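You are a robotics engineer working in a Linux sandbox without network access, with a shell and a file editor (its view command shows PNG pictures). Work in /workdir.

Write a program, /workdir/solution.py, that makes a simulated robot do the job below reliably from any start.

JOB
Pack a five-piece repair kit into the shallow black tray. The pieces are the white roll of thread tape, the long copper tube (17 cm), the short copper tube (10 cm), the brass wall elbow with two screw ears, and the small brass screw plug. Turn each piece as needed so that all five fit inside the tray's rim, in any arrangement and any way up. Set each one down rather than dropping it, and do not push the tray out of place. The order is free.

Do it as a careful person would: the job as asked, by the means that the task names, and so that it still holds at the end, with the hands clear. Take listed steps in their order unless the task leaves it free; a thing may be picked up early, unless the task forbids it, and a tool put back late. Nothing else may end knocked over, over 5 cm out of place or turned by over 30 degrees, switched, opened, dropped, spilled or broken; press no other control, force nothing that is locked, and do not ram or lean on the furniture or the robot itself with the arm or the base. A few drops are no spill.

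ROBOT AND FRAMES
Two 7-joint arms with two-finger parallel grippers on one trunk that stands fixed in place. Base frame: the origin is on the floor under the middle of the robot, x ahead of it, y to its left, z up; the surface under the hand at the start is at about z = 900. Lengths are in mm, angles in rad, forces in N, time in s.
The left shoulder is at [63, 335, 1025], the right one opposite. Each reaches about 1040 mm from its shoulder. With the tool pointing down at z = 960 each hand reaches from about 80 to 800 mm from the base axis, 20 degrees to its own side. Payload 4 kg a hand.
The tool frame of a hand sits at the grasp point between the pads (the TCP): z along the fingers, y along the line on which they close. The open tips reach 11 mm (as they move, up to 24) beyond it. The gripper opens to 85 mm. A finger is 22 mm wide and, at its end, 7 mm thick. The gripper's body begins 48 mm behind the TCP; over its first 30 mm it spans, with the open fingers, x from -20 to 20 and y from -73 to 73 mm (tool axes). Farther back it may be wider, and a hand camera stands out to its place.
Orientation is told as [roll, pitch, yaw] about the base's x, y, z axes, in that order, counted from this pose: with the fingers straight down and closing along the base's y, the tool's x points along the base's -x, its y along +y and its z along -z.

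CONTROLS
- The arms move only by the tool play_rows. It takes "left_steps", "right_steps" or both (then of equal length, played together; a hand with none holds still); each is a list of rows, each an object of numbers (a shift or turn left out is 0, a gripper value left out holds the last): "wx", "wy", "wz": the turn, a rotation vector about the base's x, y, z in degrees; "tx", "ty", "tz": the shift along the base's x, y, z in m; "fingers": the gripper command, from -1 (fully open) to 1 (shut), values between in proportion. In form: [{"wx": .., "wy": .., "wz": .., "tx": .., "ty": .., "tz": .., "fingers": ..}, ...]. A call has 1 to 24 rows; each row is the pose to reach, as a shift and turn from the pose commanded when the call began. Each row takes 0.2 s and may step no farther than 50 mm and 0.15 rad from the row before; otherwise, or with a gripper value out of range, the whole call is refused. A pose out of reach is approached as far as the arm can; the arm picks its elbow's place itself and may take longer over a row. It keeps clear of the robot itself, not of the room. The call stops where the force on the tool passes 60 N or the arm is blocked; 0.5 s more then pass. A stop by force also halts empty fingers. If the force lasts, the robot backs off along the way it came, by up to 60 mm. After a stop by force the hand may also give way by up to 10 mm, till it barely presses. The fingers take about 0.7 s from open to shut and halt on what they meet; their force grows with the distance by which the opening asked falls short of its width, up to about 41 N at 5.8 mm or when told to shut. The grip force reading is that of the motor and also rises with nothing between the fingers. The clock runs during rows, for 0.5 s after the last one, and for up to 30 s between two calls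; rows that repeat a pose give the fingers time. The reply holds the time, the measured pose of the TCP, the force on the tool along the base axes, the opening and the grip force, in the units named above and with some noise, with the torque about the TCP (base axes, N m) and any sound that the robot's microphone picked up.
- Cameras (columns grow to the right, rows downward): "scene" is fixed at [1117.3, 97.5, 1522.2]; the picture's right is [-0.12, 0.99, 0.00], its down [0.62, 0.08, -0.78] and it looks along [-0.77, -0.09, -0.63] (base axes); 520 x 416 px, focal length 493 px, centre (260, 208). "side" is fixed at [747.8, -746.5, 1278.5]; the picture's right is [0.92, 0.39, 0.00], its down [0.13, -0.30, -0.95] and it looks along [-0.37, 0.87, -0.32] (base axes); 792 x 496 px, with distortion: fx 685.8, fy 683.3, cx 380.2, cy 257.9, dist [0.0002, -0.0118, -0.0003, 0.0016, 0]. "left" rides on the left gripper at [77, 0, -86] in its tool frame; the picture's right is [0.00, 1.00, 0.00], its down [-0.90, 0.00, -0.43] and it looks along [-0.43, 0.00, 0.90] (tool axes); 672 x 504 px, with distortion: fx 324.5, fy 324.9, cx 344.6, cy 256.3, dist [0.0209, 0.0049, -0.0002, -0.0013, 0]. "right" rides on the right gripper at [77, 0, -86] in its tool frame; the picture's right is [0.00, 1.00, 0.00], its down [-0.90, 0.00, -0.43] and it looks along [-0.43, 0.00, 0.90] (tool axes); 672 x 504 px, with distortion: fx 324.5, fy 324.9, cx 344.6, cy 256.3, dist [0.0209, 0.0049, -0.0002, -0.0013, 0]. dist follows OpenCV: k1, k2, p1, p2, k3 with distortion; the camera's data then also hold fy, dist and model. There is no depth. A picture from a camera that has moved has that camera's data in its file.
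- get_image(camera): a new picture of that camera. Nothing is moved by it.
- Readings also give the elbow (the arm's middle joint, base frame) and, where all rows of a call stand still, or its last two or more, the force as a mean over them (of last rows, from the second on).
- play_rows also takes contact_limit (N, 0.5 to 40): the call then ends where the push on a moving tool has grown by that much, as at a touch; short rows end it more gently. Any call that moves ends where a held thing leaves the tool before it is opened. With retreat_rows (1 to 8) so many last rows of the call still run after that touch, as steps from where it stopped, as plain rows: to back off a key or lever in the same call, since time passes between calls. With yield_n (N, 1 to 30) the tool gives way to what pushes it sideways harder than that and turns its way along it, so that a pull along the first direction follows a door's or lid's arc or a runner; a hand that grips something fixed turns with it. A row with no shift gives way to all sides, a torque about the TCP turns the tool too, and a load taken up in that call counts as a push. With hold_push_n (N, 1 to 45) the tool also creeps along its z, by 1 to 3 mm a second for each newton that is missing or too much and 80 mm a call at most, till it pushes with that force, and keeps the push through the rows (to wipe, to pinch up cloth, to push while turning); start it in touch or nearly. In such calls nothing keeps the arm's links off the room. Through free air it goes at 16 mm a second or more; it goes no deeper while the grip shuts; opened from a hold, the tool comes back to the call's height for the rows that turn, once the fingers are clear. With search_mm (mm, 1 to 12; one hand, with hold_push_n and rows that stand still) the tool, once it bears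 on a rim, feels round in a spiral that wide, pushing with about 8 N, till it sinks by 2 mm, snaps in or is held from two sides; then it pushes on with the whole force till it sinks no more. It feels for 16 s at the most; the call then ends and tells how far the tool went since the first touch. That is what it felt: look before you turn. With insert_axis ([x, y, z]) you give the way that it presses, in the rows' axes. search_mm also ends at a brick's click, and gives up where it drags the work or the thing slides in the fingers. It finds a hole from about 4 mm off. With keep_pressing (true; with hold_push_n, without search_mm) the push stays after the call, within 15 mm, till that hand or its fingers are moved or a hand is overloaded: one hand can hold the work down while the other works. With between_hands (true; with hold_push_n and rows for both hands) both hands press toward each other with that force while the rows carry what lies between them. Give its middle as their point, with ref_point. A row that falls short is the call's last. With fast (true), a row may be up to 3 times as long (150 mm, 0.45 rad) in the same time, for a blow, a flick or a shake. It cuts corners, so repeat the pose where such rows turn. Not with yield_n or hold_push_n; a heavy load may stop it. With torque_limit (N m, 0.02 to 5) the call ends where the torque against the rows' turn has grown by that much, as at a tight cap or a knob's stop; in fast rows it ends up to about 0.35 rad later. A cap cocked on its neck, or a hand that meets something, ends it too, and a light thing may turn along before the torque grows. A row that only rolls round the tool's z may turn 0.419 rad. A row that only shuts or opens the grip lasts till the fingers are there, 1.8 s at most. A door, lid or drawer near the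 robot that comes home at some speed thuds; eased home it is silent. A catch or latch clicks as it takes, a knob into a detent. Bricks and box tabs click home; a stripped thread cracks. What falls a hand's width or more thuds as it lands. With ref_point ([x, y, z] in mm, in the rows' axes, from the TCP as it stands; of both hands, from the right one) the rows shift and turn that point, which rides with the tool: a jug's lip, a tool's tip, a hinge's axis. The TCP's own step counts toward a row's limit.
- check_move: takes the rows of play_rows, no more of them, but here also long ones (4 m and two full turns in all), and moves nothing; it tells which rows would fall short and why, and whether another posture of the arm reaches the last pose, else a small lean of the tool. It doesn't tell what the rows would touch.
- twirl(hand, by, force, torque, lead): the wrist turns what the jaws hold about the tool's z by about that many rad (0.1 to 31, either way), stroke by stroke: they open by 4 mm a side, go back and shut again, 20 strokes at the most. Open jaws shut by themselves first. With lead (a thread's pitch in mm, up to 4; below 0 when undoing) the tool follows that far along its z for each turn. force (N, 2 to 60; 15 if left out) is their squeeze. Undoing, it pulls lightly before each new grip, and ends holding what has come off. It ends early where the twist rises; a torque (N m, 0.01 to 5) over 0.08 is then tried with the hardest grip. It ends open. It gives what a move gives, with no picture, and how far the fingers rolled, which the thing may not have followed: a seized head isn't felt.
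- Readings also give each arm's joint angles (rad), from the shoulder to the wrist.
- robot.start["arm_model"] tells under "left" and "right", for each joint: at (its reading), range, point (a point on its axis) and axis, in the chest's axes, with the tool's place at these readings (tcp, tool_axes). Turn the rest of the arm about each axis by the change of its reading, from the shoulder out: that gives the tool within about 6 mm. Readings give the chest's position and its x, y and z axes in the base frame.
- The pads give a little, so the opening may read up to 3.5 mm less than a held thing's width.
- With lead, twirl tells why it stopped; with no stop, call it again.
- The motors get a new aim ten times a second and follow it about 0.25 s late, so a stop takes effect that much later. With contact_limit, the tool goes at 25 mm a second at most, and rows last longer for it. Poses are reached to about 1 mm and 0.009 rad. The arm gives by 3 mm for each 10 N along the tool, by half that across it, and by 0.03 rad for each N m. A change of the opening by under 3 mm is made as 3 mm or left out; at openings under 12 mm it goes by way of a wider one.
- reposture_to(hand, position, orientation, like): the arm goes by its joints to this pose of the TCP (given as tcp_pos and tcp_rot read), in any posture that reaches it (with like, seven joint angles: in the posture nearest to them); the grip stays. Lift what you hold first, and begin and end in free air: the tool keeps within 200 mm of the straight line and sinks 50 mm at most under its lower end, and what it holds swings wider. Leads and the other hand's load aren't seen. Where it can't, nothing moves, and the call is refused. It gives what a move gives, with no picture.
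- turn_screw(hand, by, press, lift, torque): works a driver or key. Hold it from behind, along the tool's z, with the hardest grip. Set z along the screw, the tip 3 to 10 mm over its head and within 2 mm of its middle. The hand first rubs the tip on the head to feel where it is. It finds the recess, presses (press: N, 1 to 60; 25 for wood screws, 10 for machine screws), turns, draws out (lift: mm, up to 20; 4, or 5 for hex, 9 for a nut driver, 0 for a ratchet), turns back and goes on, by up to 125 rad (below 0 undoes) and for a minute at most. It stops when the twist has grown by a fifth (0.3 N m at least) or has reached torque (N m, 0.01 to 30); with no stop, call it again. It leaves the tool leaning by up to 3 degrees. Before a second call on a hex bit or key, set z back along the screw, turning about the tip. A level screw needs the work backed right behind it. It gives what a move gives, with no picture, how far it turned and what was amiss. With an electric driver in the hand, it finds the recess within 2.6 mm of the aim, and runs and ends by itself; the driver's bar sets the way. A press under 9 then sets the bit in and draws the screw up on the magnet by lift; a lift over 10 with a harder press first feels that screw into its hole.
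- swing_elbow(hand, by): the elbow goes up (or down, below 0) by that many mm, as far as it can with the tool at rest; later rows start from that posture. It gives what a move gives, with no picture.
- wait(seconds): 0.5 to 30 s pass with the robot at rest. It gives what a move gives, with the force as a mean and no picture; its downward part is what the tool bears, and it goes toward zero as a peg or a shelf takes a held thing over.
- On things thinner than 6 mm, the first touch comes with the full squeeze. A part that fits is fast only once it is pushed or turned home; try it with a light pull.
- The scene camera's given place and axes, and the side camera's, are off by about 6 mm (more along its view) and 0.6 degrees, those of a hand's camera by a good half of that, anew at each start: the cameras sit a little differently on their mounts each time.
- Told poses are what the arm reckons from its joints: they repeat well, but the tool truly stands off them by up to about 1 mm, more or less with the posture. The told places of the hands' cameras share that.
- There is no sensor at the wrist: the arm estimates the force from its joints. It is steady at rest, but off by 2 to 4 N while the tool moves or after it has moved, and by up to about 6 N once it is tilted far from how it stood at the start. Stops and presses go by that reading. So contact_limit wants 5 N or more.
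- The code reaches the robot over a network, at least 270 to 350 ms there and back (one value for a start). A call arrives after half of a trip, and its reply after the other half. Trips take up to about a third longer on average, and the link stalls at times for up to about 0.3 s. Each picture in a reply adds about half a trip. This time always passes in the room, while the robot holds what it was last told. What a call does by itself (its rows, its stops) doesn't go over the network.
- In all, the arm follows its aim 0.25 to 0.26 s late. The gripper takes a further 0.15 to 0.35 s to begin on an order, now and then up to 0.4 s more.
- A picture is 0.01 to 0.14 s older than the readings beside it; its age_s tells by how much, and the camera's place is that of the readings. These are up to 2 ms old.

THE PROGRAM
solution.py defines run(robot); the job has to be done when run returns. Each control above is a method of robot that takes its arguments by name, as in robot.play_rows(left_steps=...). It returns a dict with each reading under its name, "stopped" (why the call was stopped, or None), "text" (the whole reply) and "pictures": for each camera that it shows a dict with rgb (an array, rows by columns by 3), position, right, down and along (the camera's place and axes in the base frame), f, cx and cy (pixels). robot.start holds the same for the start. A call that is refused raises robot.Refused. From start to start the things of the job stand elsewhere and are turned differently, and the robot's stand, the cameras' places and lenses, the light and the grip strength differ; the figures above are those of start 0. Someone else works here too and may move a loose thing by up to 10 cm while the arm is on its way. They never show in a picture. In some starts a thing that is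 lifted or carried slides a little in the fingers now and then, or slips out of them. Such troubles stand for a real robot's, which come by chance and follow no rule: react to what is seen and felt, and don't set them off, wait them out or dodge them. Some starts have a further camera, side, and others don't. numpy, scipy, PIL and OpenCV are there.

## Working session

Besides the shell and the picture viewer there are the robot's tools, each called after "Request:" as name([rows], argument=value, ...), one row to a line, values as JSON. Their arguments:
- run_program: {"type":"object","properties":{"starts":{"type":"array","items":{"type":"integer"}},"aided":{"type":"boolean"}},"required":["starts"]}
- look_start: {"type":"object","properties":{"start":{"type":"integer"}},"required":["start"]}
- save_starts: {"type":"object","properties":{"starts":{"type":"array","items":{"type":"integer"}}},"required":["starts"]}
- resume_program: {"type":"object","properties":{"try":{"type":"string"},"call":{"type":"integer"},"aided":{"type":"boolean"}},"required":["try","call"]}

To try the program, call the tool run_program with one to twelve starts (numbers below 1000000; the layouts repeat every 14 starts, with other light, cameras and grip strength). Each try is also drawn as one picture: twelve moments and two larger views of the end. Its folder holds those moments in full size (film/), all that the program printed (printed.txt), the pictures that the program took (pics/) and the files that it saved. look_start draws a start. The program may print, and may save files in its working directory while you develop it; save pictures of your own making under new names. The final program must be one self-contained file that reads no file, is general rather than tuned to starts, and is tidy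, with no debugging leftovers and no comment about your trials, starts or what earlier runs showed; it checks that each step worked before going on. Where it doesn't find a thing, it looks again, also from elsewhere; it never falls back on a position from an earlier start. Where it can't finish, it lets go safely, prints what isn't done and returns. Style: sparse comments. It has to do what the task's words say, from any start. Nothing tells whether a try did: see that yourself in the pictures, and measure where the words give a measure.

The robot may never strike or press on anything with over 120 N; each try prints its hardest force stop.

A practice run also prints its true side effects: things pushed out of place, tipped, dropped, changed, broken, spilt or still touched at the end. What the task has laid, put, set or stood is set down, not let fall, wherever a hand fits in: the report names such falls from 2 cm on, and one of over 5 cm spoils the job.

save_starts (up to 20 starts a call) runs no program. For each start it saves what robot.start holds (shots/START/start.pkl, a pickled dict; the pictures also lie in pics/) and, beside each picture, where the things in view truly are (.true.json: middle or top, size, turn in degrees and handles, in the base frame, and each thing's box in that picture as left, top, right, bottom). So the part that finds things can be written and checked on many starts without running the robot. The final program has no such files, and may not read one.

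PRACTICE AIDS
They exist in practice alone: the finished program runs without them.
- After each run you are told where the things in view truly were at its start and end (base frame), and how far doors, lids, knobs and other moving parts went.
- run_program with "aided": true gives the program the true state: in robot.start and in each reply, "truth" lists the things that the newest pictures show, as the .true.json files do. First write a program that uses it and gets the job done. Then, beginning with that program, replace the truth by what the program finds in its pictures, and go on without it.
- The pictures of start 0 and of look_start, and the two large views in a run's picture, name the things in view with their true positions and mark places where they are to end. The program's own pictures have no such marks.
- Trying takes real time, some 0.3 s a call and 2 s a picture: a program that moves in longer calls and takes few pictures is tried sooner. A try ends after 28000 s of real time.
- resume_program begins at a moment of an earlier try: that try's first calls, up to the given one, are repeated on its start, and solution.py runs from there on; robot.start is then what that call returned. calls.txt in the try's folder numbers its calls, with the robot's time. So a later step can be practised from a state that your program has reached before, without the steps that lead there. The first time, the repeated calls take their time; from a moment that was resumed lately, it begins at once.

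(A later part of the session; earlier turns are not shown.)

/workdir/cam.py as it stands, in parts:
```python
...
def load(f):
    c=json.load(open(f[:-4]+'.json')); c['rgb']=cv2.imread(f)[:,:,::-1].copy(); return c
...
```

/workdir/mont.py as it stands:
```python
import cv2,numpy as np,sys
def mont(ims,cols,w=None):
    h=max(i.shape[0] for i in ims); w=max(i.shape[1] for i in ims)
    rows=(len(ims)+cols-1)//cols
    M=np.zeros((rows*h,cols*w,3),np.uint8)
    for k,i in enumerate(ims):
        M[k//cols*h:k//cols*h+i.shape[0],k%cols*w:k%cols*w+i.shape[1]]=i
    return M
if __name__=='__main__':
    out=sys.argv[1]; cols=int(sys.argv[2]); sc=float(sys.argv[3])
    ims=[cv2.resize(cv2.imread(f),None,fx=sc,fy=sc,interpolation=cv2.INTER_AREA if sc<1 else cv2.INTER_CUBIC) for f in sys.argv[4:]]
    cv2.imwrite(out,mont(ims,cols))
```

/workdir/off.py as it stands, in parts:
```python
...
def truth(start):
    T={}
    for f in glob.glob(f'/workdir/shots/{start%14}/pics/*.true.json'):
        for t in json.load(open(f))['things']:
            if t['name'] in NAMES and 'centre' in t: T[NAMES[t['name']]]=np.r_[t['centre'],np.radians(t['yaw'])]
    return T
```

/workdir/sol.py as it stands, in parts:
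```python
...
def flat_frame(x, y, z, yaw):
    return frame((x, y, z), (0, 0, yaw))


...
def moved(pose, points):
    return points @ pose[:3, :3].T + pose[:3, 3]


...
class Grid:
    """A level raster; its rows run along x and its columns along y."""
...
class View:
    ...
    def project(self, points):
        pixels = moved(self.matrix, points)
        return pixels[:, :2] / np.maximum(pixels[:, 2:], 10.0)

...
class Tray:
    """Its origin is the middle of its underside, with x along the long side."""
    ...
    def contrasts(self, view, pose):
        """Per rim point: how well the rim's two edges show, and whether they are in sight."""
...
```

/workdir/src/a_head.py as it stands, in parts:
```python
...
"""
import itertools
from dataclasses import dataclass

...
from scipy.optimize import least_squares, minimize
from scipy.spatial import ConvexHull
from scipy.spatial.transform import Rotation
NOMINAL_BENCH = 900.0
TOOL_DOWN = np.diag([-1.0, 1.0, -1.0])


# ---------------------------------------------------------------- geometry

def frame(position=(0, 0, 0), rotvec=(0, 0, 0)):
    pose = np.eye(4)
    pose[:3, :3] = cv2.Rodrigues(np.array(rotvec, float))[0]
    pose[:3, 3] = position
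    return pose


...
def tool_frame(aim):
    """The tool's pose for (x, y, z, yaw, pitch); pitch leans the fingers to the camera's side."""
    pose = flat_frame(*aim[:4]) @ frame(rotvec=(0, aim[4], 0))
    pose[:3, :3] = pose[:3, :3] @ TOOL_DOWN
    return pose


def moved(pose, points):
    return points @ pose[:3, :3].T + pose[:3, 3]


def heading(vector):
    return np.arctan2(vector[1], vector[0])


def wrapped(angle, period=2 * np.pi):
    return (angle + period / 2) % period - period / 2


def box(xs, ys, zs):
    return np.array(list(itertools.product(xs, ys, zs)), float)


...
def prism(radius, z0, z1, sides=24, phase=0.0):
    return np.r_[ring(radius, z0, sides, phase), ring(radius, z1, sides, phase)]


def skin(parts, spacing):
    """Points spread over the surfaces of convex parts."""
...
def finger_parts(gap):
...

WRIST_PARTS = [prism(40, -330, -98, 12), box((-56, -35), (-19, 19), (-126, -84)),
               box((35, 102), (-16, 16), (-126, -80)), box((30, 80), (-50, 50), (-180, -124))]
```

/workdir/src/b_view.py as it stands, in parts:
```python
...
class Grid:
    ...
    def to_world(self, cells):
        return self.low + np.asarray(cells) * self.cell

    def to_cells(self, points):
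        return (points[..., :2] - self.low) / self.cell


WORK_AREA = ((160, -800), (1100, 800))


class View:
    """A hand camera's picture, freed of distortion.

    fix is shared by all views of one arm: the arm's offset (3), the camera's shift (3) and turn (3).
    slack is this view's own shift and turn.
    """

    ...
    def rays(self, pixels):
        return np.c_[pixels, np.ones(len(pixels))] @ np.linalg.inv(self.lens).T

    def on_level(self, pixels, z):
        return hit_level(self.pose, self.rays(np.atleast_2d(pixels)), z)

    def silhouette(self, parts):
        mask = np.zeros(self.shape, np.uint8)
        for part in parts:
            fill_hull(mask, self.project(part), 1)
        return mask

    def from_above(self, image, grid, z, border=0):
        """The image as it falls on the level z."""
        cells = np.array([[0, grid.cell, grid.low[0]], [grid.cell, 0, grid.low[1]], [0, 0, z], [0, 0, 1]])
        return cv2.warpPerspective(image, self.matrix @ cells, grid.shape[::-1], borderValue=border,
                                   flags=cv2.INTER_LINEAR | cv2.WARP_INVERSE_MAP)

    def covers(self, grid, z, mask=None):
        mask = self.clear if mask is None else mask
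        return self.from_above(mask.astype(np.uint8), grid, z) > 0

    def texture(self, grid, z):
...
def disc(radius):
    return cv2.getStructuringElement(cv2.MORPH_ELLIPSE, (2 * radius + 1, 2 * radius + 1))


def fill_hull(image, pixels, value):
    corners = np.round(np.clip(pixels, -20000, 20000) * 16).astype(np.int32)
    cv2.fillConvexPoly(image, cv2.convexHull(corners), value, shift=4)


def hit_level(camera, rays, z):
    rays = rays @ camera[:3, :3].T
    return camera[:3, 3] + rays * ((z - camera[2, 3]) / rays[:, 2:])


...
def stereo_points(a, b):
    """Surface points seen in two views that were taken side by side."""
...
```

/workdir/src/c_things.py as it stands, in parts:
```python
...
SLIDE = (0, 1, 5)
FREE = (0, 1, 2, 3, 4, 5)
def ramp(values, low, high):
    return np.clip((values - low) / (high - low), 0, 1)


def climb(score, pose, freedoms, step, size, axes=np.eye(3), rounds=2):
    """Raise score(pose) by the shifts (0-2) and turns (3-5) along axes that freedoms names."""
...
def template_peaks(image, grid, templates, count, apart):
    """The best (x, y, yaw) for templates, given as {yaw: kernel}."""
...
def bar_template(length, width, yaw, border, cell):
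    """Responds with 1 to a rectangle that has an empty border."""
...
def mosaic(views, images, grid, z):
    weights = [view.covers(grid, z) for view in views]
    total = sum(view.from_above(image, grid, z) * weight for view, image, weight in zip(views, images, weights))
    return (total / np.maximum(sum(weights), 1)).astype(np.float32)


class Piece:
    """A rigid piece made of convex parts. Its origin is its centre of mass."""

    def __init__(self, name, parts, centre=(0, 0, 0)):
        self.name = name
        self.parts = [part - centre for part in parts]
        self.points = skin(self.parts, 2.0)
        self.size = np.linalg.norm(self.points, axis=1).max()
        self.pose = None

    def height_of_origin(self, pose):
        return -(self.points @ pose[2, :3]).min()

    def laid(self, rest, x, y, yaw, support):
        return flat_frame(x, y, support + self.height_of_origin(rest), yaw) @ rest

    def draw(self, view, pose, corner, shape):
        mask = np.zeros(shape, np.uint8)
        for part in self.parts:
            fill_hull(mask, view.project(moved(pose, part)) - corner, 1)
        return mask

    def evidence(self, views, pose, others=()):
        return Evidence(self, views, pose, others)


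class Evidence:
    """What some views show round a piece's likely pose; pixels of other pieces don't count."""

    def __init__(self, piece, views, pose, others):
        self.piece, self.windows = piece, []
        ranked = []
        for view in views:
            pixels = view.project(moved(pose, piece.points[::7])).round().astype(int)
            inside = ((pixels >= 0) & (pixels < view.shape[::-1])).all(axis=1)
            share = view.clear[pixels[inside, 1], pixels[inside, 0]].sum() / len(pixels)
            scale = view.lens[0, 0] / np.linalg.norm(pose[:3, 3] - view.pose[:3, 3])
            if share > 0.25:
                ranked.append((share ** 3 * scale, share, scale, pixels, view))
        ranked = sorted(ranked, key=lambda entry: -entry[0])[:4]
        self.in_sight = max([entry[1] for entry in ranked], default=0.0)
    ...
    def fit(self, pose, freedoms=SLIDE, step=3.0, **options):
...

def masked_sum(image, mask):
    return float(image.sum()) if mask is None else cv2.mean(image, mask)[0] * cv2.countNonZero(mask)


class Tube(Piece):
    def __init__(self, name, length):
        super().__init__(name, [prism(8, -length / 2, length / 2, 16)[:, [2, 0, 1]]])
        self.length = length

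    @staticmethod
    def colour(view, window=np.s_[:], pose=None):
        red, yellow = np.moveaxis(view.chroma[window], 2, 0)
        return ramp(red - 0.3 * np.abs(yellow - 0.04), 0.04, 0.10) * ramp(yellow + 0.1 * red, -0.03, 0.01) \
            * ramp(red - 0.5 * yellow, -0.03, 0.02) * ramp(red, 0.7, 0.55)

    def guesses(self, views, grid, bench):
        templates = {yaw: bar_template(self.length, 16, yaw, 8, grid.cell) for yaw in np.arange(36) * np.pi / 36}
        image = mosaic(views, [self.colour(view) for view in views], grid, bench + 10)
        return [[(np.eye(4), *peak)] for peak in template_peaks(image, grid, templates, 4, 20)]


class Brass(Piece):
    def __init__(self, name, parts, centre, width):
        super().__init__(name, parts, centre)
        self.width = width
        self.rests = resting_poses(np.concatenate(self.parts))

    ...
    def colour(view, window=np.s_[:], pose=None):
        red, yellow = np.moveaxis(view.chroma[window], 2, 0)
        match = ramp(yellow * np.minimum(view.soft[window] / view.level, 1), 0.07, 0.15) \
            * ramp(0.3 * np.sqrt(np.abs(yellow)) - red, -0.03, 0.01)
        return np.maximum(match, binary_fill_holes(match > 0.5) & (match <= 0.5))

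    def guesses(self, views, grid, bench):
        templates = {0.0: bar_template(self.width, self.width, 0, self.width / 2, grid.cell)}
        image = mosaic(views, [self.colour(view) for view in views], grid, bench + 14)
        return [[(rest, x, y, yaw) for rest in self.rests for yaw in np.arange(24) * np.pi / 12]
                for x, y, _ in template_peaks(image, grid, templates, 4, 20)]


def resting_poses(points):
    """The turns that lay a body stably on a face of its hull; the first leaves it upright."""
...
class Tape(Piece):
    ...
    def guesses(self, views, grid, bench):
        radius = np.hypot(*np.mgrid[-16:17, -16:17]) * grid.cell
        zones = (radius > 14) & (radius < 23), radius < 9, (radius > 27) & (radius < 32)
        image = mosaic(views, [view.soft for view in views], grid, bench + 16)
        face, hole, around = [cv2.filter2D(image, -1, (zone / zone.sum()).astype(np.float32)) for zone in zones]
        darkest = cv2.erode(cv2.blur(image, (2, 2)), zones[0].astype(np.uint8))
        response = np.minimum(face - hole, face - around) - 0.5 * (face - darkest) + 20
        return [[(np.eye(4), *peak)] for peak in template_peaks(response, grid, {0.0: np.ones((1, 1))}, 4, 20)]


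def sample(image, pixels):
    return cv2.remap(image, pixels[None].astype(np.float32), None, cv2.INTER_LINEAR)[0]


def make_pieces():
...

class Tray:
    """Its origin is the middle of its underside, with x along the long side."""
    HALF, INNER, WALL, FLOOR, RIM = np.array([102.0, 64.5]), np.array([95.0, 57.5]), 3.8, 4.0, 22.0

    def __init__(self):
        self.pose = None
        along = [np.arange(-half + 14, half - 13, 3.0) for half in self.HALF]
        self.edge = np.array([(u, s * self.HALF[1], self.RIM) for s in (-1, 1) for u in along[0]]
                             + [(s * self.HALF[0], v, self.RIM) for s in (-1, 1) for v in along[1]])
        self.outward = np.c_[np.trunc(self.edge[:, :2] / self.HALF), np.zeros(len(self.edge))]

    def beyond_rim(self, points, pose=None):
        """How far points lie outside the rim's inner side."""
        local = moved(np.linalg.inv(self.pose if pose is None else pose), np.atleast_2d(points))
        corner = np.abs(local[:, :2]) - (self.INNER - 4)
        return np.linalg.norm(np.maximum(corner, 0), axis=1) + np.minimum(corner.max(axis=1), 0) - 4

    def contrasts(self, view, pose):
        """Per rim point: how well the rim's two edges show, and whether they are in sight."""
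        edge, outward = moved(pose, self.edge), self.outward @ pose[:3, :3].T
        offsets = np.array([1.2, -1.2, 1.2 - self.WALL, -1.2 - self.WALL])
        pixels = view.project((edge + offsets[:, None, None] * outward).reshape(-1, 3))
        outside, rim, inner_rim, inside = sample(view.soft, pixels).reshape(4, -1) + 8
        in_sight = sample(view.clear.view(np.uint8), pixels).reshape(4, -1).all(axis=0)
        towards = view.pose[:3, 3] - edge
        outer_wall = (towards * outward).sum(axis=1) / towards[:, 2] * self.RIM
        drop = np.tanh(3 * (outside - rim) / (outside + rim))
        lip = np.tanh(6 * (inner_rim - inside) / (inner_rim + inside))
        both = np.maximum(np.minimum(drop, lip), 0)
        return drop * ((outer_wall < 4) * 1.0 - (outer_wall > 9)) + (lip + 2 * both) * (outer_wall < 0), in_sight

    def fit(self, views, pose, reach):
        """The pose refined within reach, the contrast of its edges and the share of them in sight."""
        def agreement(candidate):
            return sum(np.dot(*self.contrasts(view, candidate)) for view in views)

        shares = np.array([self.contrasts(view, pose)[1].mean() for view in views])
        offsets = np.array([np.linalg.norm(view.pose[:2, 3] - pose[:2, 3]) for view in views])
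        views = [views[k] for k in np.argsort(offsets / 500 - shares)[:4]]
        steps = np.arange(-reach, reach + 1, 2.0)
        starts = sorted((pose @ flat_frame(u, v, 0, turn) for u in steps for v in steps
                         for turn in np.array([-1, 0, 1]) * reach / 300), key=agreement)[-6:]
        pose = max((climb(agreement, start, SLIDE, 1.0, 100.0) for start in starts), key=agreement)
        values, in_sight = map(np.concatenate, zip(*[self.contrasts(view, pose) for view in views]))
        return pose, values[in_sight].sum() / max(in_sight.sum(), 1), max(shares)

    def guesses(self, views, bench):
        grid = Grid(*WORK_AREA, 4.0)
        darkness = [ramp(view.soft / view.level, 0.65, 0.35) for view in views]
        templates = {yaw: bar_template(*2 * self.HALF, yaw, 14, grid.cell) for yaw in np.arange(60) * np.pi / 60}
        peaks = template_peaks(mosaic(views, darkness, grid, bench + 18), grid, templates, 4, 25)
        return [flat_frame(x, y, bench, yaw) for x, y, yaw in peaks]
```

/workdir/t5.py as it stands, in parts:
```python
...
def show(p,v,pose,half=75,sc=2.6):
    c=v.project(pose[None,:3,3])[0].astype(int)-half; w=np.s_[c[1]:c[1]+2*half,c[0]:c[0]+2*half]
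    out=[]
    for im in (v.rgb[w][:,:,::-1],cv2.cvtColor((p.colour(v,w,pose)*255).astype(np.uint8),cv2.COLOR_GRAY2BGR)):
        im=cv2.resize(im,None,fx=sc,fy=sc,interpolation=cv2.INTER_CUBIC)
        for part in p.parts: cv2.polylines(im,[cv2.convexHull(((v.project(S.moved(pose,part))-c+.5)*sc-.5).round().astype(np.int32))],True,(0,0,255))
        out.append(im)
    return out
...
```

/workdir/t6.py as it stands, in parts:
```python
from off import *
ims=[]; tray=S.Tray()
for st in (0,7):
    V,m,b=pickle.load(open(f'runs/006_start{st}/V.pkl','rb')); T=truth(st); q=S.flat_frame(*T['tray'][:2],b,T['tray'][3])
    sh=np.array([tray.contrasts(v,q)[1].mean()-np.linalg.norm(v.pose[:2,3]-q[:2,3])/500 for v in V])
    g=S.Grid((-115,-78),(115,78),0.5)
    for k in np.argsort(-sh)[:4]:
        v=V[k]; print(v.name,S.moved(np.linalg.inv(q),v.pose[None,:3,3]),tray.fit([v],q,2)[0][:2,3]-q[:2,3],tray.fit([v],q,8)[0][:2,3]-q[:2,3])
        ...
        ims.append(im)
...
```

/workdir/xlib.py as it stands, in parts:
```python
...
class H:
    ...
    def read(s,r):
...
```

View /workdir/pics/m1.png

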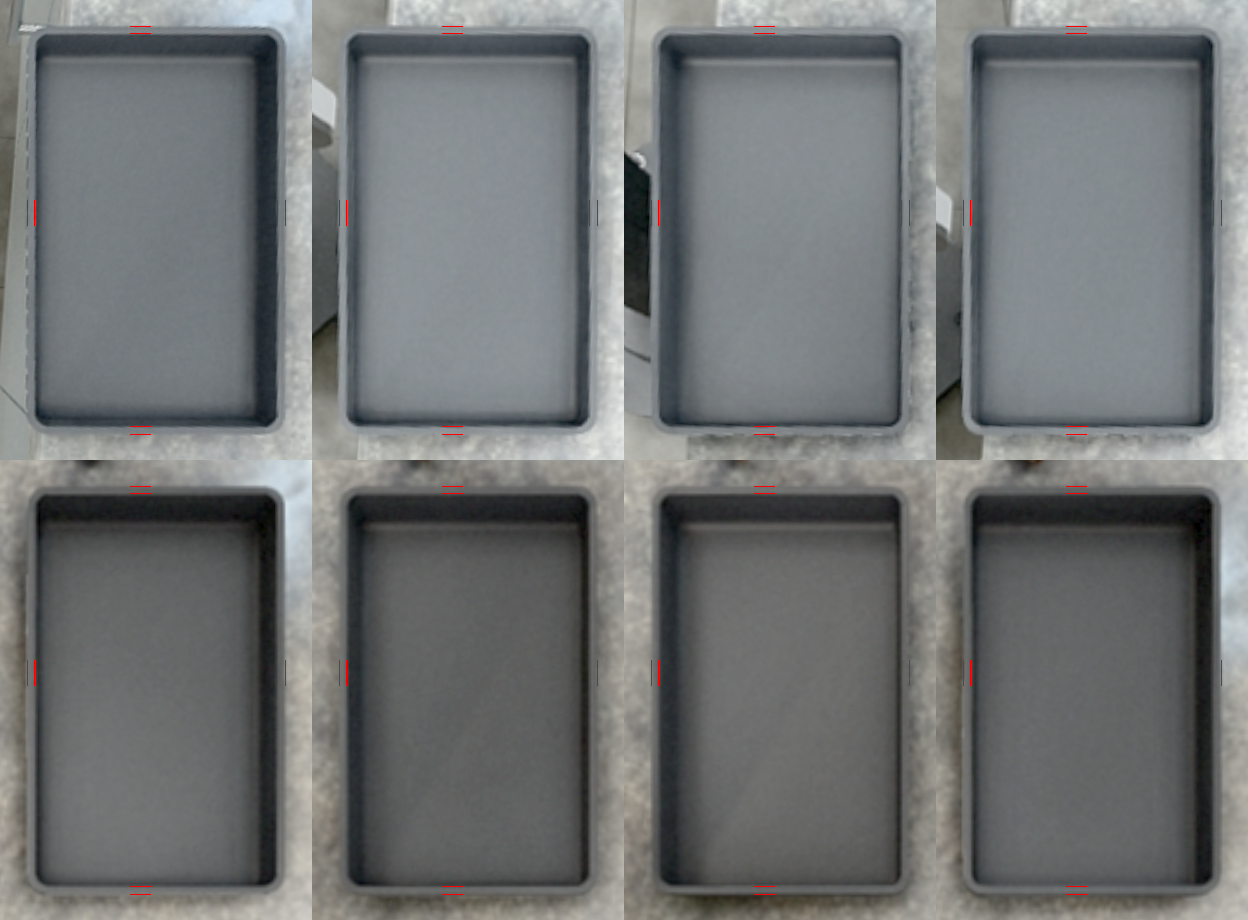

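```bash
cd /workdir; python3 - <<'EOF'
s=open('src/c_things.py').read()
a=s.index("        towards = view.pose"); b=s.index("    def fit(self, views, pose, reach)")
s=s[:a]+'''        drop = np.tanh(4 * (outside - rim) / (outside + rim))
        lip = np.tanh(6 * (inner_rim - inside) / (inner_rim + inside))
        return lip + 0.5 * drop + np.maximum(np.minimum(drop, lip), 0), in_sight

'''+s[b:]
s=s.replace("""        edge, outward = moved(pose, self.edge), self.outward @ pose[:3, :3].T
        offsets = np.array([1.2, -1.2, 1.2 - self.WALL, -1.2 - self.WALL])
        pixels = view.project((edge + offsets[:, None, None] * outward).reshape(-1, 3))
        outside, rim, inner_rim, inside = sample(view.soft, pixels).reshape(4, -1) + 8
        in_sight = sample(view.clear.view(np.uint8), pixels).reshape(4, -1).all(axis=0)
""","""        pixels = view.project(moved(pose, self.probes))
        outside, rim, inside = sample(view.soft, pixels).reshape(3, -1) + 8
        in_sight = sample(view.clear.view(np.uint8), pixels).reshape(3, -1).all(axis=0)
""").replace("(inner_rim - inside) / (inner_rim + inside)","(rim - inside) / (rim + inside)")
s=s.replace("""        self.edge = np.array([(u, s * self.HALF[1], self.RIM) for s in (-1, 1) for u in along[0]]
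                             + [(s * self.HALF[0], v, self.RIM) for s in (-1, 1) for v in along[1]])
        self.outward = np.c_[np.trunc(self.edge[:, :2] / self.HALF), np.zeros(len(self.edge))]
""","""        edge = np.array([(u, s * self.HALF[1], self.RIM) for s in (-1, 1) for u in along[0]]
                        + [(s * self.HALF[0], v, self.RIM) for s in (-1, 1) for v in along[1]])
        outward = np.c_[np.trunc(edge[:, :2] / self.HALF), np.zeros(len(edge))]
        self.probes = np.concatenate([edge + outward * self.WALL * k for k in (0.35, -0.5, -1.35)])
""")
open('src/c_things.py','w').write(s)
EOF
python3 t4.py | grep tray; python3 t6.py
```

```text
 tray [1.58 1.54] -0.0 [1.38 0.35 0.18 0.17] 0.8
 tray [1.48 1.27] 0.2 [1.31 0.87 0.8  0.22] 0.8
 tray [-0.29  0.28] -0.1 [1.31 0.42 0.22 0.2 ] 0.8
 tray [1.55 0.6 ] 0.2 [1.56 1.02 0.89 0.2 ] 0.8
000_right [[ 60.11 -94.89 321.9 ]] [-0.34  0.46] [-0.37  0.49]
028_right [[ 96.21 -14.31 406.08]] [1.99 1.92] [2.03 1.84]
009_right [[127.72 106.52 406.36]] [1.74 1.59] [1.75 1.54]
024_right [[145.8  -18.55 406.45]] [1.89 1.51] [1.9  1.57]
028_right [[168.06 -89.2  404.86]] [1.75 1.12] [1.75 1.12]
009_right [[188.97  37.98 404.46]] [1.64 1.9 ] [1.64 1.9 ]
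005_right [[189.44  88.29 404.55]] [0.91 0.29] [ 0.98 -6.81]
024_right [[218.36 -89.06 404.4 ]] [1.64 0.56] [ 1.67 -6.45]
{(19.0, 19.0, 26.0), (50.0, 50.0, 15.0), (100.0, 16.0, 16.0), (200.0, 125.0, 22.0), (190.0, 115.0), (59.0, 42.0, 32.0), (170.0, 16.0, 16.0)}
```

```bash
cd /workdir; cat > t10.py <<'EOF'
from off import *
tray=S.Tray(); o=np.arange(-9,5,0.1); im=np.full((330,1300,3),255,np.uint8); n=0
for run,st in [('runs/004_start2',2)]+[(r,int(r.split('start')[1])) for r in sorted(glob.glob('runs/006*'))]:
    V,m,b=pickle.load(open(run+'/V.pkl','rb')); T=truth(st); q=S.flat_frame(*T['tray'][:2],b,T['tray'][3])
    sh=np.array([tray.contrasts(v,q)[1].mean()-np.linalg.norm(v.pose[:3,3]-q[:3,3])/500 for v in V])
    for k in np.argsort(-sh)[:2]:
        v=V[k]; res=[]
        for ax in (0,1):
            r=[]
            for s in (-1,1):
                t=np.linspace(-.7,.7,40)*tray.HALF[1-ax]; P=np.zeros((len(o),40,3)); P[...,2]=22; P[...,ax]=(s*(tray.HALF[ax]+o))[:,None]; P[...,1-ax]=t
                pr=np.log(np.median(S.sample(v.soft,v.project(S.moved(q,P.reshape(-1,3)))).reshape(len(o),40),axis=1)+8); d=cv2.GaussianBlur(np.gradient(pr)[None],(0,0),3)[0]
                r.append((o[np.argmax(d*(o<-1.5))],o[np.argmax(d*(o>-1.5))]))
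                cv2.polylines(im,[np.c_[n*130+np.arange(len(o))*.9,330-(pr-3)*130].astype(np.int32)],False,(255*ax,120*(s>0),200*(1-ax)))
            r=np.array(r); res+= [r.mean(0),(r[1]-r[0])/2]
        print(st,v.name,'mean lip/outer u',res[0],'v',res[2],'shift',res[1],res[3]); n+=1
cv2.imwrite('pics/m1.png',im)
EOF
python3 t10.py
```

```text
2 069_right mean lip/outer u [-3.85  1.45] v [-4.   -0.05] shift [0.25 1.35] [ 0.   -0.15]
2 065_right mean lip/outer u [-4.05  0.15] v [-3.95  0.45] shift [ 0.05 -0.05] [-0.05 -0.35]
0 000_right mean lip/outer u [-4.2   0.05] v [-4.2   0.35] shift [0.   0.15] [-0.2  -0.35]
0 009_right mean lip/outer u [-4.2  1.3] v [-4.    4.45] shift [0.3 1.5] [ 0.1  -0.45]
13 000_right mean lip/outer u [-4.4  0.4] v [-4.3  2.5] shift [-0.3 -0.6] [-0.1 -1.7]
13 000_left mean lip/outer u [-4.25  1.5 ] v [-4.    0.75] shift [-0.65 -1.7 ] [0.4  1.05]
6 000_right mean lip/outer u [-4.65  0.95] v [-4.3   1.15] shift [0.25 1.65] [-0.7  -1.85]
6 009_right mean lip/outer u [-4.8   1.85] v [-4.1  2.3] shift [0.1  2.05] [0.  1.9]
7 028_right mean lip/outer u [-4.35  2.15] v [-4.35  1.3 ] shift [0.45 2.25] [-0.35 -2.  ]
7 009_right mean lip/outer u [-4.4  2.1] v [-4.3 -0.5] shift [0.4 2.2] [-0.3  0.9]
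```

```bash
cd /workdir; python3 - <<'EOF'
s=open('src/c_things.py').read()
a=s.index("class Tray:")
s=s[:a]+'''class Tray:
    """Its origin is the middle of its underside, with x along the long side."""
    INNER, LIP, OUTER = np.array([95.0, 57.5]), np.array([97.9, 60.4]), np.array([102.0, 64.5])
    FLOOR, RIM = 4.0, 22.0

    def __init__(self):
        self.pose = None
        along = [np.arange(-half + 10, half - 9, 3.0) for half in self.LIP]
        self.lip = np.array([(u, side * self.LIP[1], self.RIM) for side in (-1, 1) for u in along[0]]
                            + [(side * self.LIP[0], v, self.RIM) for side in (-1, 1) for v in along[1]])
        self.outward = np.c_[np.trunc(self.lip[:, :2] / self.LIP), np.zeros(len(self.lip))]

    def beyond_wall(self, points):
        """How far points lie outside the floor's edge."""
        corner = np.abs(moved(np.linalg.inv(self.pose), np.atleast_2d(points))[:, :2]) - (self.INNER - 4)
        return np.linalg.norm(np.maximum(corner, 0), axis=1) + np.minimum(corner.max(axis=1), 0) - 4

    def steps(self, view, pose, offsets):
        """Per lip point: the rises in brightness between probes that lie offsets outside it, and if they show."""
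        pixels = view.project(moved(pose, np.concatenate([self.lip + self.outward * k for k in offsets])))
        levels = np.log(sample(view.soft, pixels).reshape(len(offsets), -1) + 8)
        in_sight = sample(view.clear.view(np.uint8), pixels).reshape(len(offsets), -1).all(axis=0)
        return np.tanh(2.5 * np.diff(levels, axis=0)) * in_sight, in_sight

    def fit(self, views, pose, reach):
        """The pose refined within reach, the contrast of its rim and the share of that in sight."""
        def rim_contrast(candidate):
            lip, outer = np.hstack([self.steps(view, candidate, (-1.3, 2, 5.4))[0] for view in views])
            return np.sum(lip + 0.5 * outer + np.maximum(np.minimum(lip, outer), 0))

        def lip_contrast(candidate):
            return sum(self.steps(view, candidate, (-0.7, 0.7))[0].sum() for view in views)

        shares = np.array([self.steps(view, pose, (0,))[1].mean() for view in views])
        offsets = np.array([np.linalg.norm(view.pose[:2, 3] - pose[:2, 3]) for view in views])
        best = np.argsort(offsets / 500 - shares)[:4]
        views = [views[k] for k in best]
        shifts = np.arange(-reach, reach + 1, 2.0)
        starts = sorted((pose @ flat_frame(u, v, 0, turn * reach / 300)
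                         for u in shifts for v in shifts for turn in (-1, 0, 1)), key=rim_contrast)[-4:]
        pose = max((climb(rim_contrast, start, SLIDE, 1.0, 100.0) for start in starts), key=rim_contrast)
        pose = climb(lip_contrast, pose, SLIDE, 1.0, 100.0)
        return pose, rim_contrast(pose) / max(shares[best].sum() * len(self.lip), 30), shares.max()

    def guesses(self, views, bench):
        grid = Grid(*WORK_AREA, 4.0)
        darkness = [ramp(view.soft / view.level, 0.65, 0.35) for view in views]
        templates = {yaw: bar_template(*2 * self.OUTER, yaw, 14, grid.cell) for yaw in np.arange(60) * np.pi / 60}
        peaks = template_peaks(mosaic(views, darkness, grid, bench + 18), grid, templates, 4, 25)
        return [flat_frame(x, y, bench, yaw) for x, y, yaw in peaks]
'''
open('src/c_things.py','w').write(s)
EOF
python3 t4.py | grep tray
```

```text
 tray [-0.1  -0.15] -0.1 [1.35 0.26 0.12 0.11] 0.8
 tray [ 0.13 -0.12] 0.2 [1.25 0.81 0.71 0.21] 0.8
 tray [-0.57  0.01] -0.1 [1.36 0.49 0.15 0.14] 0.8
 tray [-0.13 -0.18] -0.0 [1.52 1.   0.63 0.16] 0.8
```

```bash
cd /workdir; python3 - <<'EOF'
s=open('src/a_head.py').read()
s=s.replace("import itertools\n","import functools\nimport itertools\n")
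a=s.index("WRIST_PARTS")
s=s[:a]+'''@functools.lru_cache(None)
def hand_points(gap):
    wrist = [prism(40, -330, -98, 12), box((-56, -35), (-19, 19), (-126, -84)),
             box((35, 102), (-16, 16), (-126, -80)), box((30, 80), (-50, 50), (-180, -124))]
    fingers = finger_parts(gap)
    return np.r_[skin(fingers[:2] + fingers[4:6], 4.0), skin(fingers, 9.0), np.concatenate(fingers), skin(wrist, 18.0)]
'''
s=s.replace("# ---------------------------------------------------------------- geometry",'''class Setback(Exception):
    """A step didn't work out."""


# ---------------------------------------------------------------- geometry''').replace("1.0, -1.0])\n\n\nclass Setback","1.0, -1.0])\n\n\nclass Setback")
s=s.replace('''def moved(pose, points):''','''def raised(aim, by):
    return aim + np.array([0, 0, by, 0, 0])


def moved(pose, points):''')
open('src/a_head.py','w').write(s)

s=open('src/b_view.py').read()
s=s.replace('''        return (points[..., :2] - self.low) / self.cell
''','''        return (points[..., :2] - self.low) / self.cell

    def index(self, points):
        return nearest_index(self.to_cells(points), self.shape)

    def paint(self, image, points, value):
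        fill_hull(image, self.to_cells(points)[:, ::-1], float(value))


def nearest_index(cells, shape):
    return tuple(np.clip(cells[..., k] + 0.5, 0, shape[k] - 1).astype(int) for k in (0, 1))
''')
s=s.replace('''    def on_level(self, pixels, z):
        return hit_level(self.pose, self.rays(np.atleast_2d(pixels)), z)

''','''    def index(self, points):
        return nearest_index(self.project(points)[:, ::-1], self.shape)

    def distance(self, points):
        return np.linalg.norm(points - self.pose[:3, 3], axis=-1)

''')
s=s.replace('''    def covers(self, grid, z, mask=None):
        mask = self.clear if mask is None else mask
        return self.from_above(mask.astype(np.uint8), grid, z) > 0
''','''    def covers(self, grid, z):
        return self.from_above(self.clear.view(np.uint8), grid, z) > 0
''')
open('src/b_view.py','w').write(s)

s=open('src/c_things.py').read()
a=s.index("class Piece:"); b=s.index("def masked_sum")
s=s[:a]+'''class Piece:
    """A rigid piece made of convex parts. Its origin is its centre of mass.

    pose is where it was last seen, and found tells that it is still believed to be there.
    """
    grip_offsets = (0,)
    beyond_ends = ()

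    def __init__(self, name, parts, centre=(0, 0, 0)):
        self.name = name
        self.parts = [part - centre for part in parts]
        self.corners = np.concatenate(self.parts)
        self.points = np.r_[self.corners, skin(self.parts, 2.0)]
        self.sparse = np.r_[self.corners, skin(self.parts, 4.0)]
        self.size = np.linalg.norm(self.corners, axis=1).max()
        self.rests = [np.eye(4)]
        self.pose, self.found, self.leans = None, False, False
        self.set_down, self.tries = False, 0

    def height_of_origin(self, pose):
        return -(self.corners @ pose[2, :3]).min()

    def laid(self, rest, x, y, yaw, support):
        return flat_frame(x, y, support + self.height_of_origin(rest), yaw) @ rest

    def parts_at(self, pose):
        return [moved(pose, part) for part in self.parts]

    def draw(self, view, pose, corner, shape):
        mask = np.zeros(shape, np.uint8)
        for part in self.parts_at(pose):
            fill_hull(mask, view.project(part) - corner, 1)
        return mask


class Evidence:
    """What some views show round a piece's likely pose; the pixels of other pieces don't count."""

    def __init__(self, piece, views, pose, others=()):
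        self.piece, self.windows = piece, []
        points, ranked = moved(pose, piece.sparse), []
        for view in views:
            taken = view.silhouette([part for other in others for part in other.parts_at(other.pose)])
            counts = view.clear & (cv2.dilate(taken, disc(2)) == 0)
            share, scale = counts[view.index(points)].mean(), view.lens[0, 0] / view.distance(pose[:3, 3])
            if share > 0.2 and scale > 0.5:
                ranked.append((share, scale, counts, view))
        ranked = sorted(ranked, key=lambda entry: -entry[0] ** 3 * entry[1])[:4]
        self.in_sight, self.scale = ranked[0][:2] if ranked else (0.0, 0.0)
        for _, scale, counts, view in ranked:
            rows, columns = view.index(points)
            corner = np.maximum(np.array([columns.min(), rows.min()]) - int(30 * scale), 0)
            window = np.s_[corner[1]:rows.max() + int(30 * scale), corner[0]:columns.max() + int(30 * scale)]
            counts = counts[window].astype(np.float32)
            self.windows.append((view, corner, piece.colour(view, window, pose).astype(np.float32) * counts, counts, scale))

    def overlap(self, pose, border=None):
        """Intersection over union of outline and colour, within border mm of the outline."""
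        common = union = 1e-6
        for view, corner, match, counts, scale in self.windows:
            mask = self.piece.draw(view, pose, corner, match.shape)
            near = None if border is None else cv2.dilate(mask, disc(int(border * scale)))
            both = masked_sum(match, mask)
            common += both
            union += masked_sum(counts, mask) + masked_sum(match, near) - both
        return common / union if union > 20 else 0.0

    def quality(self, pose):
        """The overlap, less the colour found where the piece has to have ended."""
        surplus = [np.mean([sample(match, view.project(moved(pose, end)) - corner).mean()
                            for view, corner, match, *_ in self.windows] or [0]) for end in self.piece.beyond_ends]
        return self.overlap(pose, border=8) - 0.5 * max(surplus, default=0)

    def fit(self, pose, freedoms=SLIDE, step=3.0, **options):
        def agreement(candidate):
            masks = [self.piece.draw(view, candidate, corner, match.shape) for view, corner, match, *_ in self.windows]
            return sum(masked_sum(gain, mask) for gain, mask in zip(gains, masks))

        gains = [2 * match - counts for _, _, match, counts, _ in self.windows]
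        return climb(agreement, pose, freedoms, step, self.piece.size, **options)


'''+s[b:]
s=s.replace('''class Tube(Piece):
    def __init__(self, name, length):
        super().__init__(name, [prism(8, -length / 2, length / 2, 16)[:, [2, 0, 1]]])
        self.length = length
''','''class Tube(Piece):
    grip_offsets = (0, -25, 25)

    def __init__(self, name, length):
        super().__init__(name, [prism(8, -length / 2, length / 2, 16)[:, [2, 0, 1]]])
        self.length = length
        self.beyond_ends = [box(side * (length / 2 + np.arange(10, 26, 4)), (-3, 0, 3), [0]) for side in (-1, 1)]
''')
s=s.replace("return [[(np.eye(4), *peak)] for peak in template_peaks(image, grid, templates, 4, 20)]","return template_peaks(image, grid, templates, 4, 20)")
s=s.replace('''        return [[(rest, x, y, yaw) for rest in self.rests for yaw in np.arange(24) * np.pi / 12]
                for x, y, _ in template_peaks(image, grid, templates, 4, 20)]''','''        return template_peaks(image, grid, templates, 4, 20)''')
s=s.replace("return [[(np.eye(4), *peak)] for peak in template_peaks(response, grid, {0.0: np.ones((1, 1))}, 4, 20)]","return template_peaks(response, grid, {0.0: np.ones((1, 1))}, 4, 20)")
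s=s.replace("resting_poses(np.concatenate(self.parts))","resting_poses(self.corners)")
open('src/c_things.py','w').write(s)
EOF
cat > src/d_world.py <<'EOF'


# ---------------------------------------------------------------- what is known of the bench

GOOD_MATCH, GOOD_RIM = 0.68, 0.7


class World:
    """The pieces, the tray, a cloud of points on all else that stands there, and where bare bench was seen."""

    def __init__(self):
        self.pieces, self.tray, self.bench = make_pieces(), Tray(), NOMINAL_BENCH
        self.held = None
        self.cloud = np.empty((0, 3))
        self.grid = Grid(*WORK_AREA, 4.0)
        self.bare = np.zeros(self.grid.shape, np.uint8)

    def others(self, piece=None):
        return [other for other in self.pieces if other.found and other not in (piece, self.held)]

    def over_tray(self, point):
        return self.tray.found and self.tray.beyond_wall(point)[0] < 0

    def support(self, point):
        return self.bench + Tray.FLOOR * self.over_tray(point)

    def is_inside(self, piece):
        return piece.found and self.tray.found and not piece.leans \
            and self.tray.beyond_wall(moved(piece.pose, piece.corners)).max() < 3.5

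    def take_in(self, pairs, more_views=()):
        """Bring everything up to date with some stereo pairs."""
        views = [view for pair in pairs for view in pair] + list(more_views)
        for pair in pairs:
            self.scan(*pair)
        self.find_tray(views)
        for piece in self.pieces:
            if piece.found and piece is not self.held:
                self.follow(piece, views)
        for piece in self.pieces:
            if not piece.found and piece is not self.held:
                self.search(piece, views)
        self.forget_points_on_known_things()

    def scan(self, a, b):
        points = stereo_points(a, b)
        for view in (a, b):
            depth = np.zeros(view.shape, np.float32)
            depth[view.index(points)] = view.distance(points)
            depth = cv2.morphologyEx(depth, cv2.MORPH_CLOSE, disc(2))
            self.cloud = self.cloud[depth[view.index(self.cloud)] < view.distance(self.cloud) - 8]
        points = points[((points[:, :2] > WORK_AREA[0]) & (points[:, :2] < WORK_AREA[1])).all(axis=1)]
        height = points[:, 2] - self.bench
        noise = 3 + (a.distance(points) / 180) ** 2
        self.bare[self.grid.index(points[np.abs(height) < 4])] = 1
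        points = np.r_[self.cloud, points[(height > noise) & (height < 260)]]
        points = points[np.unique(np.round(points / 1.5) @ (1, 1e3, 1e7), return_index=True)[1]]
        self.cloud = points[cKDTree(points).query(points, 8)[0][:, -1] < 5]

    def forget_points_on_known_things(self):
        grid = Grid(*WORK_AREA, 2.0)
        tops = cv2.dilate(self.known_heights(grid, self.others()), disc(3))
        self.cloud = self.cloud[self.cloud[:, 2] - self.bench > np.where(tops > 0, tops + 30, 0)[grid.index(self.cloud)]]
        self.bare[self.known_heights(self.grid, self.others()) > 0] = 1

    def find_tray(self, views):
        tray = self.tray
        if tray.found:
            pose, contrast, in_sight = tray.fit(views, tray.pose, 4)
            if in_sight < 0.6 or min(view.distance(pose[:3, 3]) for view in views) > 400:
                return
            tray.found = contrast > GOOD_RIM
        if not tray.found:
            fits = [tray.fit(views, guess, 8) for guess in tray.guesses(views, self.bench)]
            pose, contrast, _ = max((fit for fit in fits if fit[2] > 0.6), key=lambda fit: fit[1], default=(None, 0, 0))
            tray.found = contrast > GOOD_RIM
            if tray.found and tray.pose is not None and pose[:3, 0] @ tray.pose[:3, 0] < 0:
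                pose = pose @ flat_frame(0, 0, 0, np.pi)
        if tray.found:
            tray.pose = pose

    def follow(self, piece, views):
        evidence = Evidence(piece, views, piece.pose, self.others(piece))
        if evidence.in_sight > 0.75 and evidence.scale > 1.0:
            quality, pose, leans = self.match(piece, evidence, piece.pose)
            piece.found = quality > GOOD_MATCH
            if piece.found:
                piece.pose, piece.leans = pose, leans

    def search(self, piece, views):
        matches = []
        for x, y, yaw in piece.guesses(views, Grid(*WORK_AREA, 2.0), self.bench):
            guess = piece.laid(piece.rests[0], x, y, yaw, self.support((x, y, 0)))
            evidence = Evidence(piece, views, guess, self.others(piece))
            if evidence.in_sight > 0.5:
                pose = self.match(piece, evidence, guess)[1]
                evidence = Evidence(piece, views, pose, self.others(piece))
                if evidence.in_sight > 0.5:
                    matches.append(self.match(piece, evidence, pose))
        quality, pose, leans = max(matches, key=lambda match: match[0], default=(0, None, False))
        if quality > GOOD_MATCH:
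            piece.pose, piece.leans, piece.found = pose, leans, True

    def match(self, piece, evidence, near):
        """The quality and pose of the best fit round a pose, and whether the piece leans or lies on something."""
        x, y, yaw, support = *near[:2, 3], heading(near[:, 0]), self.support(near[:3, 3])
        turns = np.arange(24) * np.pi / 12 if len(piece.rests) > 1 else [0]
        groups = [[piece.laid(rest, x, y, yaw + turn, support) for turn in turns] for rest in piece.rests]
        upright = sorted(groups[0], key=evidence.overlap)[-2:]
        fallen = sorted(sum(groups[1:], []), key=evidence.overlap)[-5:]
        flat = max((evidence.fit(pose) for pose in upright + fallen),
                   key=lambda pose: evidence.quality(pose) + 0.04 * (pose[2, 2] > 0.99))
        quality = evidence.quality(flat)
        if 0.35 < quality < 0.88 and len(evidence.windows) > 1:
            free = max((evidence.fit(pose, FREE, 6.0, rounds=3) for pose in (flat, near)), key=evidence.quality)
            clearance = free[2, 3] - piece.height_of_origin(free) - support
            if evidence.quality(free) > quality + 0.06 and clearance > -4 and free[2, 3] > flat[2, 3] + 3:
                return evidence.quality(free), free, True
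        return quality, flat, False

    def known_heights(self, grid, pieces):
        heights = np.zeros(grid.shape, np.float32)
        if self.tray.pose is not None:
            for half, height in ((Tray.OUTER, Tray.RIM), (Tray.INNER - grid.cell, Tray.FLOOR)):
                grid.paint(heights, moved(self.tray.pose, box(*np.outer(half, (-1, 1)), [0])), height)
        for part in sorted((part for piece in pieces for part in piece.parts_at(piece.pose)), key=lambda p: p[:, 2].max()):
            grid.paint(heights, part, part[:, 2].max() - self.bench)
        return heights

    def heights(self, grid, without=None):
        """The height over the bench of all that stands on it."""
        heights = self.known_heights(grid, [piece for piece in self.others(without)])
        np.maximum.at(heights, grid.index(self.cloud), self.cloud[:, 2] - self.bench)
        heights[[0, -1]] = heights[:, [0, -1]] = 0
        return heights

    def ground(self):
        return cv2.morphologyEx(self.bare, cv2.MORPH_CLOSE, disc(3)) > 0

    def ceiling(self):
        """How high a thing has to pass over each spot. What wasn't seen is taken to be as high as its surroundings."""
        heights = self.heights(self.grid)
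        heights = np.where(self.ground(), heights, cv2.dilate(heights, disc(8)))
        return self.bench + np.maximum(cv2.dilate(heights, disc(4)) + 13, 30)


class Relief:
    """The sideways room at every height round a spot."""
    LEVELS = np.r_[np.arange(5, 60, 3), np.arange(60, 270, 15)]

    def __init__(self, world, centre, without, reach=220, cell=1.0, ground_only=False):
        self.grid, self.bench = Grid(centre[:2] - reach, centre[:2] + reach, cell), world.bench
        heights = world.heights(self.grid, without)
        if ground_only:
            spots = self.grid.to_world(np.moveaxis(np.indices(self.grid.shape), 0, 2))
            heights = np.maximum(heights, 20 * ~world.ground()[world.grid.index(spots)])
        self.top = self.bench + heights.max() + 20
        self.room = np.array([cv2.distanceTransform((heights <= level).view(np.uint8), cv2.DIST_L2, 5) * cell
                              for level in self.LEVELS])

    def clearance(self, points, shifts=np.zeros((1, 2))):
        """The least room round these points, for each level shift of them."""
        points = points[points[:, 2] < self.top]
        level = np.maximum(np.searchsorted(self.LEVELS, points[:, 2] - self.bench - 2) - 1, 0)
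        return self.room[(level, *self.grid.index(points[:, :2] + shifts[:, None]))].min(axis=1, initial=100)
EOF
cat > src/e_arm.py <<'EOF'


# ---------------------------------------------------------------- the arms

class Arm:
    """Moves by aims (x, y, z, yaw, pitch), with the yaw counted through as the wrist turns."""
    UPPER, FOREARM, HAND = 420.8, 314.3, 309.5

    def __init__(self, robot, name):
        self.robot, self.name, self.side = robot, name, 1 if name == 'left' else -1
        self.reading = robot.start
        self.shoulder = robot.start['chest position'] + np.dot(robot.start['arm_model'][name]['point'][1],
                                                               robot.start['chest axes'])
        self.fix, self.cast = np.zeros(9), np.zeros(2)
        self.missed = []

    def read(self, name):
        return np.array(self.reading[f'{self.name}_{name}'])

    @property
    def gap(self):
        return float(self.read('finger_gap'))

    @property
    def told_tool(self):
        return frame(self.read('tcp_pos'), Rotation.from_euler('xyz', self.read('tcp_rot')).as_rotvec()) \
            @ frame(rotvec=(0, np.pi, 0))

    @property
    def aim(self):
        position, (_, pitch, yaw) = self.read('tcp_pos') + self.fix[:3], self.read('tcp_rot')
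        rough = self.middle_yaw(position) - self.side * self.read('joint angles')[6]
        return np.r_[position, rough + wrapped(yaw - rough), pitch]

    def middle_yaw(self, position):
        return heading(position[:3] - self.shoulder) + self.side * np.pi

    def unwound(self, aim):
        middle = self.middle_yaw(aim)
        return np.r_[aim[:3], middle + wrapped(aim[3] - middle), aim[4]]

    def slack(self, aim):
        """Roughly how far inside its limits the arm is at an aim, in mm."""
        pointing = np.array([-np.cos(aim[3]) * np.sin(aim[4]), -np.sin(aim[3]) * np.sin(aim[4]), -np.cos(aim[4])])
        wrist = aim[:3] - self.HAND * pointing - self.shoulder
        stretch = np.linalg.norm(wrist)
        bend = np.arccos(np.clip((self.FOREARM ** 2 + stretch ** 2 - self.UPPER ** 2) / (2 * self.FOREARM * stretch), -1, 1))
        slope = np.arcsin(wrist[2] / stretch) - bend
        forearm = np.r_[np.cos(slope) * wrist[:2] / np.linalg.norm(wrist[:2]), np.sin(slope)]
        if any(np.linalg.norm((aim - missed) * (1, 1, 1, 60, 100)) < 25 for missed in self.missed):
            return -1.0
        return min(718 - stretch, stretch - 300, 200 * (1.98 - np.arccos(np.clip(forearm @ pointing, -1, 1))),
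                   100 * (np.pi - 0.45 - abs(aim[3] - self.middle_yaw(aim))))

    def row(self, aim, gap):
        start, goal = self.told_tool, tool_frame(aim)
        shift = (goal[:3, 3] - self.fix[:3] - start[:3, 3]) / 1000
        turn = Rotation.from_matrix(goal[:3, :3] @ start[:3, :3].T).as_rotvec(degrees=True)
        row = dict(zip(('tx', 'ty', 'tz', 'wx', 'wy', 'wz'), map(float, np.r_[shift, turn])))
        return row if gap is None else dict(row, **self.fingers(gap))

    @staticmethod
    def fingers(gap):
        return {'fingers': float(np.clip(1 - gap / 42.5, -1, 1))}

    def play(self, rows, **options):
        self.reading = self.robot.play_rows(**{f'{self.name}_steps': rows}, **options)
        return self.reading['stopped']

    def follow(self, aims, gap=None):
        """Go through aims that lie a row apart."""
        for k in range(0, len(aims), 22):
            if self.play([self.row(aim, gap) for aim in aims[k:k + 22]]):
                raise Setback(f"the {self.name} arm stopped: {self.reading['stopped']}")
            if np.linalg.norm((self.aim - aims[k:k + 22][-1]) * (1, 1, 1, 100, 100)) > 7:
                self.missed.append(aims[-1])
                raise Setback(f'the {self.name} arm fell short')

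    def go(self, aim, gap=None, step=30.0):
        self.follow(spaced([self.aim, aim], step)[1:], gap)

    def feel_down(self, aim):
        """Sink to an aim or till something is touched. Returns the height that is left."""
        for _ in range(3):
            before = self.aim
            step = max(2.0, (before[2] - aim[2]) / 20)
            touched = self.play([self.row(a, None) for a in spaced([before, aim], step)[1:][:24]], contact_limit=5)
            if not touched or before[2] - self.aim[2] < 2 or self.aim[2] - aim[2] < 1.5:
                break
        return self.aim[2] - aim[2]

    def set_fingers(self, gap):
        self.play([self.fingers(gap)])

    def holds(self, width):
        return width - 6 < self.gap < width + 4

    def view_of(self, picture):
        view = View(picture, self.told_tool, self.gap, self.fix)
        view.chroma -= self.cast
        return view

    def look(self):
        return self.view_of(self.robot.get_image(camera=self.name)['pictures'][self.name])

    def look_twice(self):
        """A stereo pair; the second picture is taken BASELINE further along the tool's y."""
        first = self.look()
        self.go(aside(self.aim, BASELINE))
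        return first, self.look()


BASELINE = 50.0


def aside(aim, by):
    return aim + by * np.array([-np.sin(aim[3]), np.cos(aim[3]), 0, 0, 0])


def spaced(corners, step):
    """Aims along straight lines, at most step mm and a matching turn apart."""
    aims = [corners[0]]
    for a, b in zip(corners, corners[1:]):
        count = int(max(np.linalg.norm((b - a)[:3]) / step, np.linalg.norm((b - a)[3:]) / min(step / 200, 0.13))) + 1
        aims += list(np.linspace(a, b, count + 1)[1:])
    return np.array(aims)
EOF
sed -i 's/from scipy.spatial import ConvexHull/from scipy.spatial import ConvexHull, cKDTree/' src/a_head.py
python3 - <<'EOF'
s=open('/workdir/src/c_things.py').read()
s=s.replace("""        self.pose = None
        along =""","""        self.pose, self.found = None, False
        along =""")
open('/workdir/src/c_things.py','w').write(s)
EOF
cat > t4.py <<'EOF'
from off import *
ims=[]
for run in sorted(glob.glob('runs/006*')):
    V,m,b=pickle.load(open(run+'/V.pkl','rb')); T=truth(int(run.split('start')[1])); print(run); t=time.time()
    w=S.World(); w.bench=b; pairs=[]
    for h in m:
        W=[v for v in V if h in v.name]; pairs+=[W[1:3],W[3:5],W[5:7]]
    w.take_in(pairs,V[:2]); print(time.time()-t,len(w.cloud),w.tray.pose[:2,3]-T['tray'][:2])
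    for p in w.pieces: print(' ',p.name,p.found,p.leans,p.pose[:2,3]-T[p.name][:2],p.pose[2,2].round(2),end=';')
    print()
    g=S.Grid(*S.WORK_AREA,2.4); H=w.heights(g)
    im=cv2.applyColorMap((np.sqrt(np.clip(H,0,240)/240)*255).astype(np.uint8),cv2.COLORMAP_TURBO); gr=cv2.resize(w.ground().view(np.uint8),H.shape[::-1]); im[H==0]=0; im[(H==0)&(gr>0)]=200; ims.append(im)
cv2.imwrite('pics/m1.png',mont(ims,2))
EOF
python3 t4.py
```

```text
runs/006_start0
7.808421850204468 82553 [-0.1  -0.15]
  long tube True False [-0.13  0.35] 1.0;  short tube True False [-0.83  0.1 ] 1.0;  tape True False [-0.12  0.07] 1.0;  elbow True False [ 0.39 -2.47] 1.0;  plug True False [-0.42 -0.41] 1.0;
runs/006_start13
8.030740737915039 86384 [ 0.13 -0.12]
  long tube True False [-0.48 -0.12] 1.0;  short tube True False [-0.17 -0.4 ] 1.0;  tape True False [0.06 0.12] 1.0;  elbow True False [-1.46  2.01] 1.0;  plug True False [-0.35  0.54] 1.0;
runs/006_start6
8.695016622543335 69887 [-0.57  0.01]
  long tube True False [-0.07  1.08] 1.0;  short tube True False [ 0.33 -0.15] 1.0;  tape True False [-0.02 -0.35] 1.0;  elbow True False [-2.53 -0.08] 1.0;  plug True False [-1.14 -0.09] 1.0;
runs/006_start7
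7.659526586532593 78199 [-0.13 -0.18]
  long tube True False [-0.12  0.1 ] 1.0;  short tube True False [-0.48 -0.13] 1.0;  tape True False [0.08 0.24] 1.0;  elbow True False [-2.67 -0.02] 1.0;  plug True False [-0.68  0.8 ] 1.0;
```

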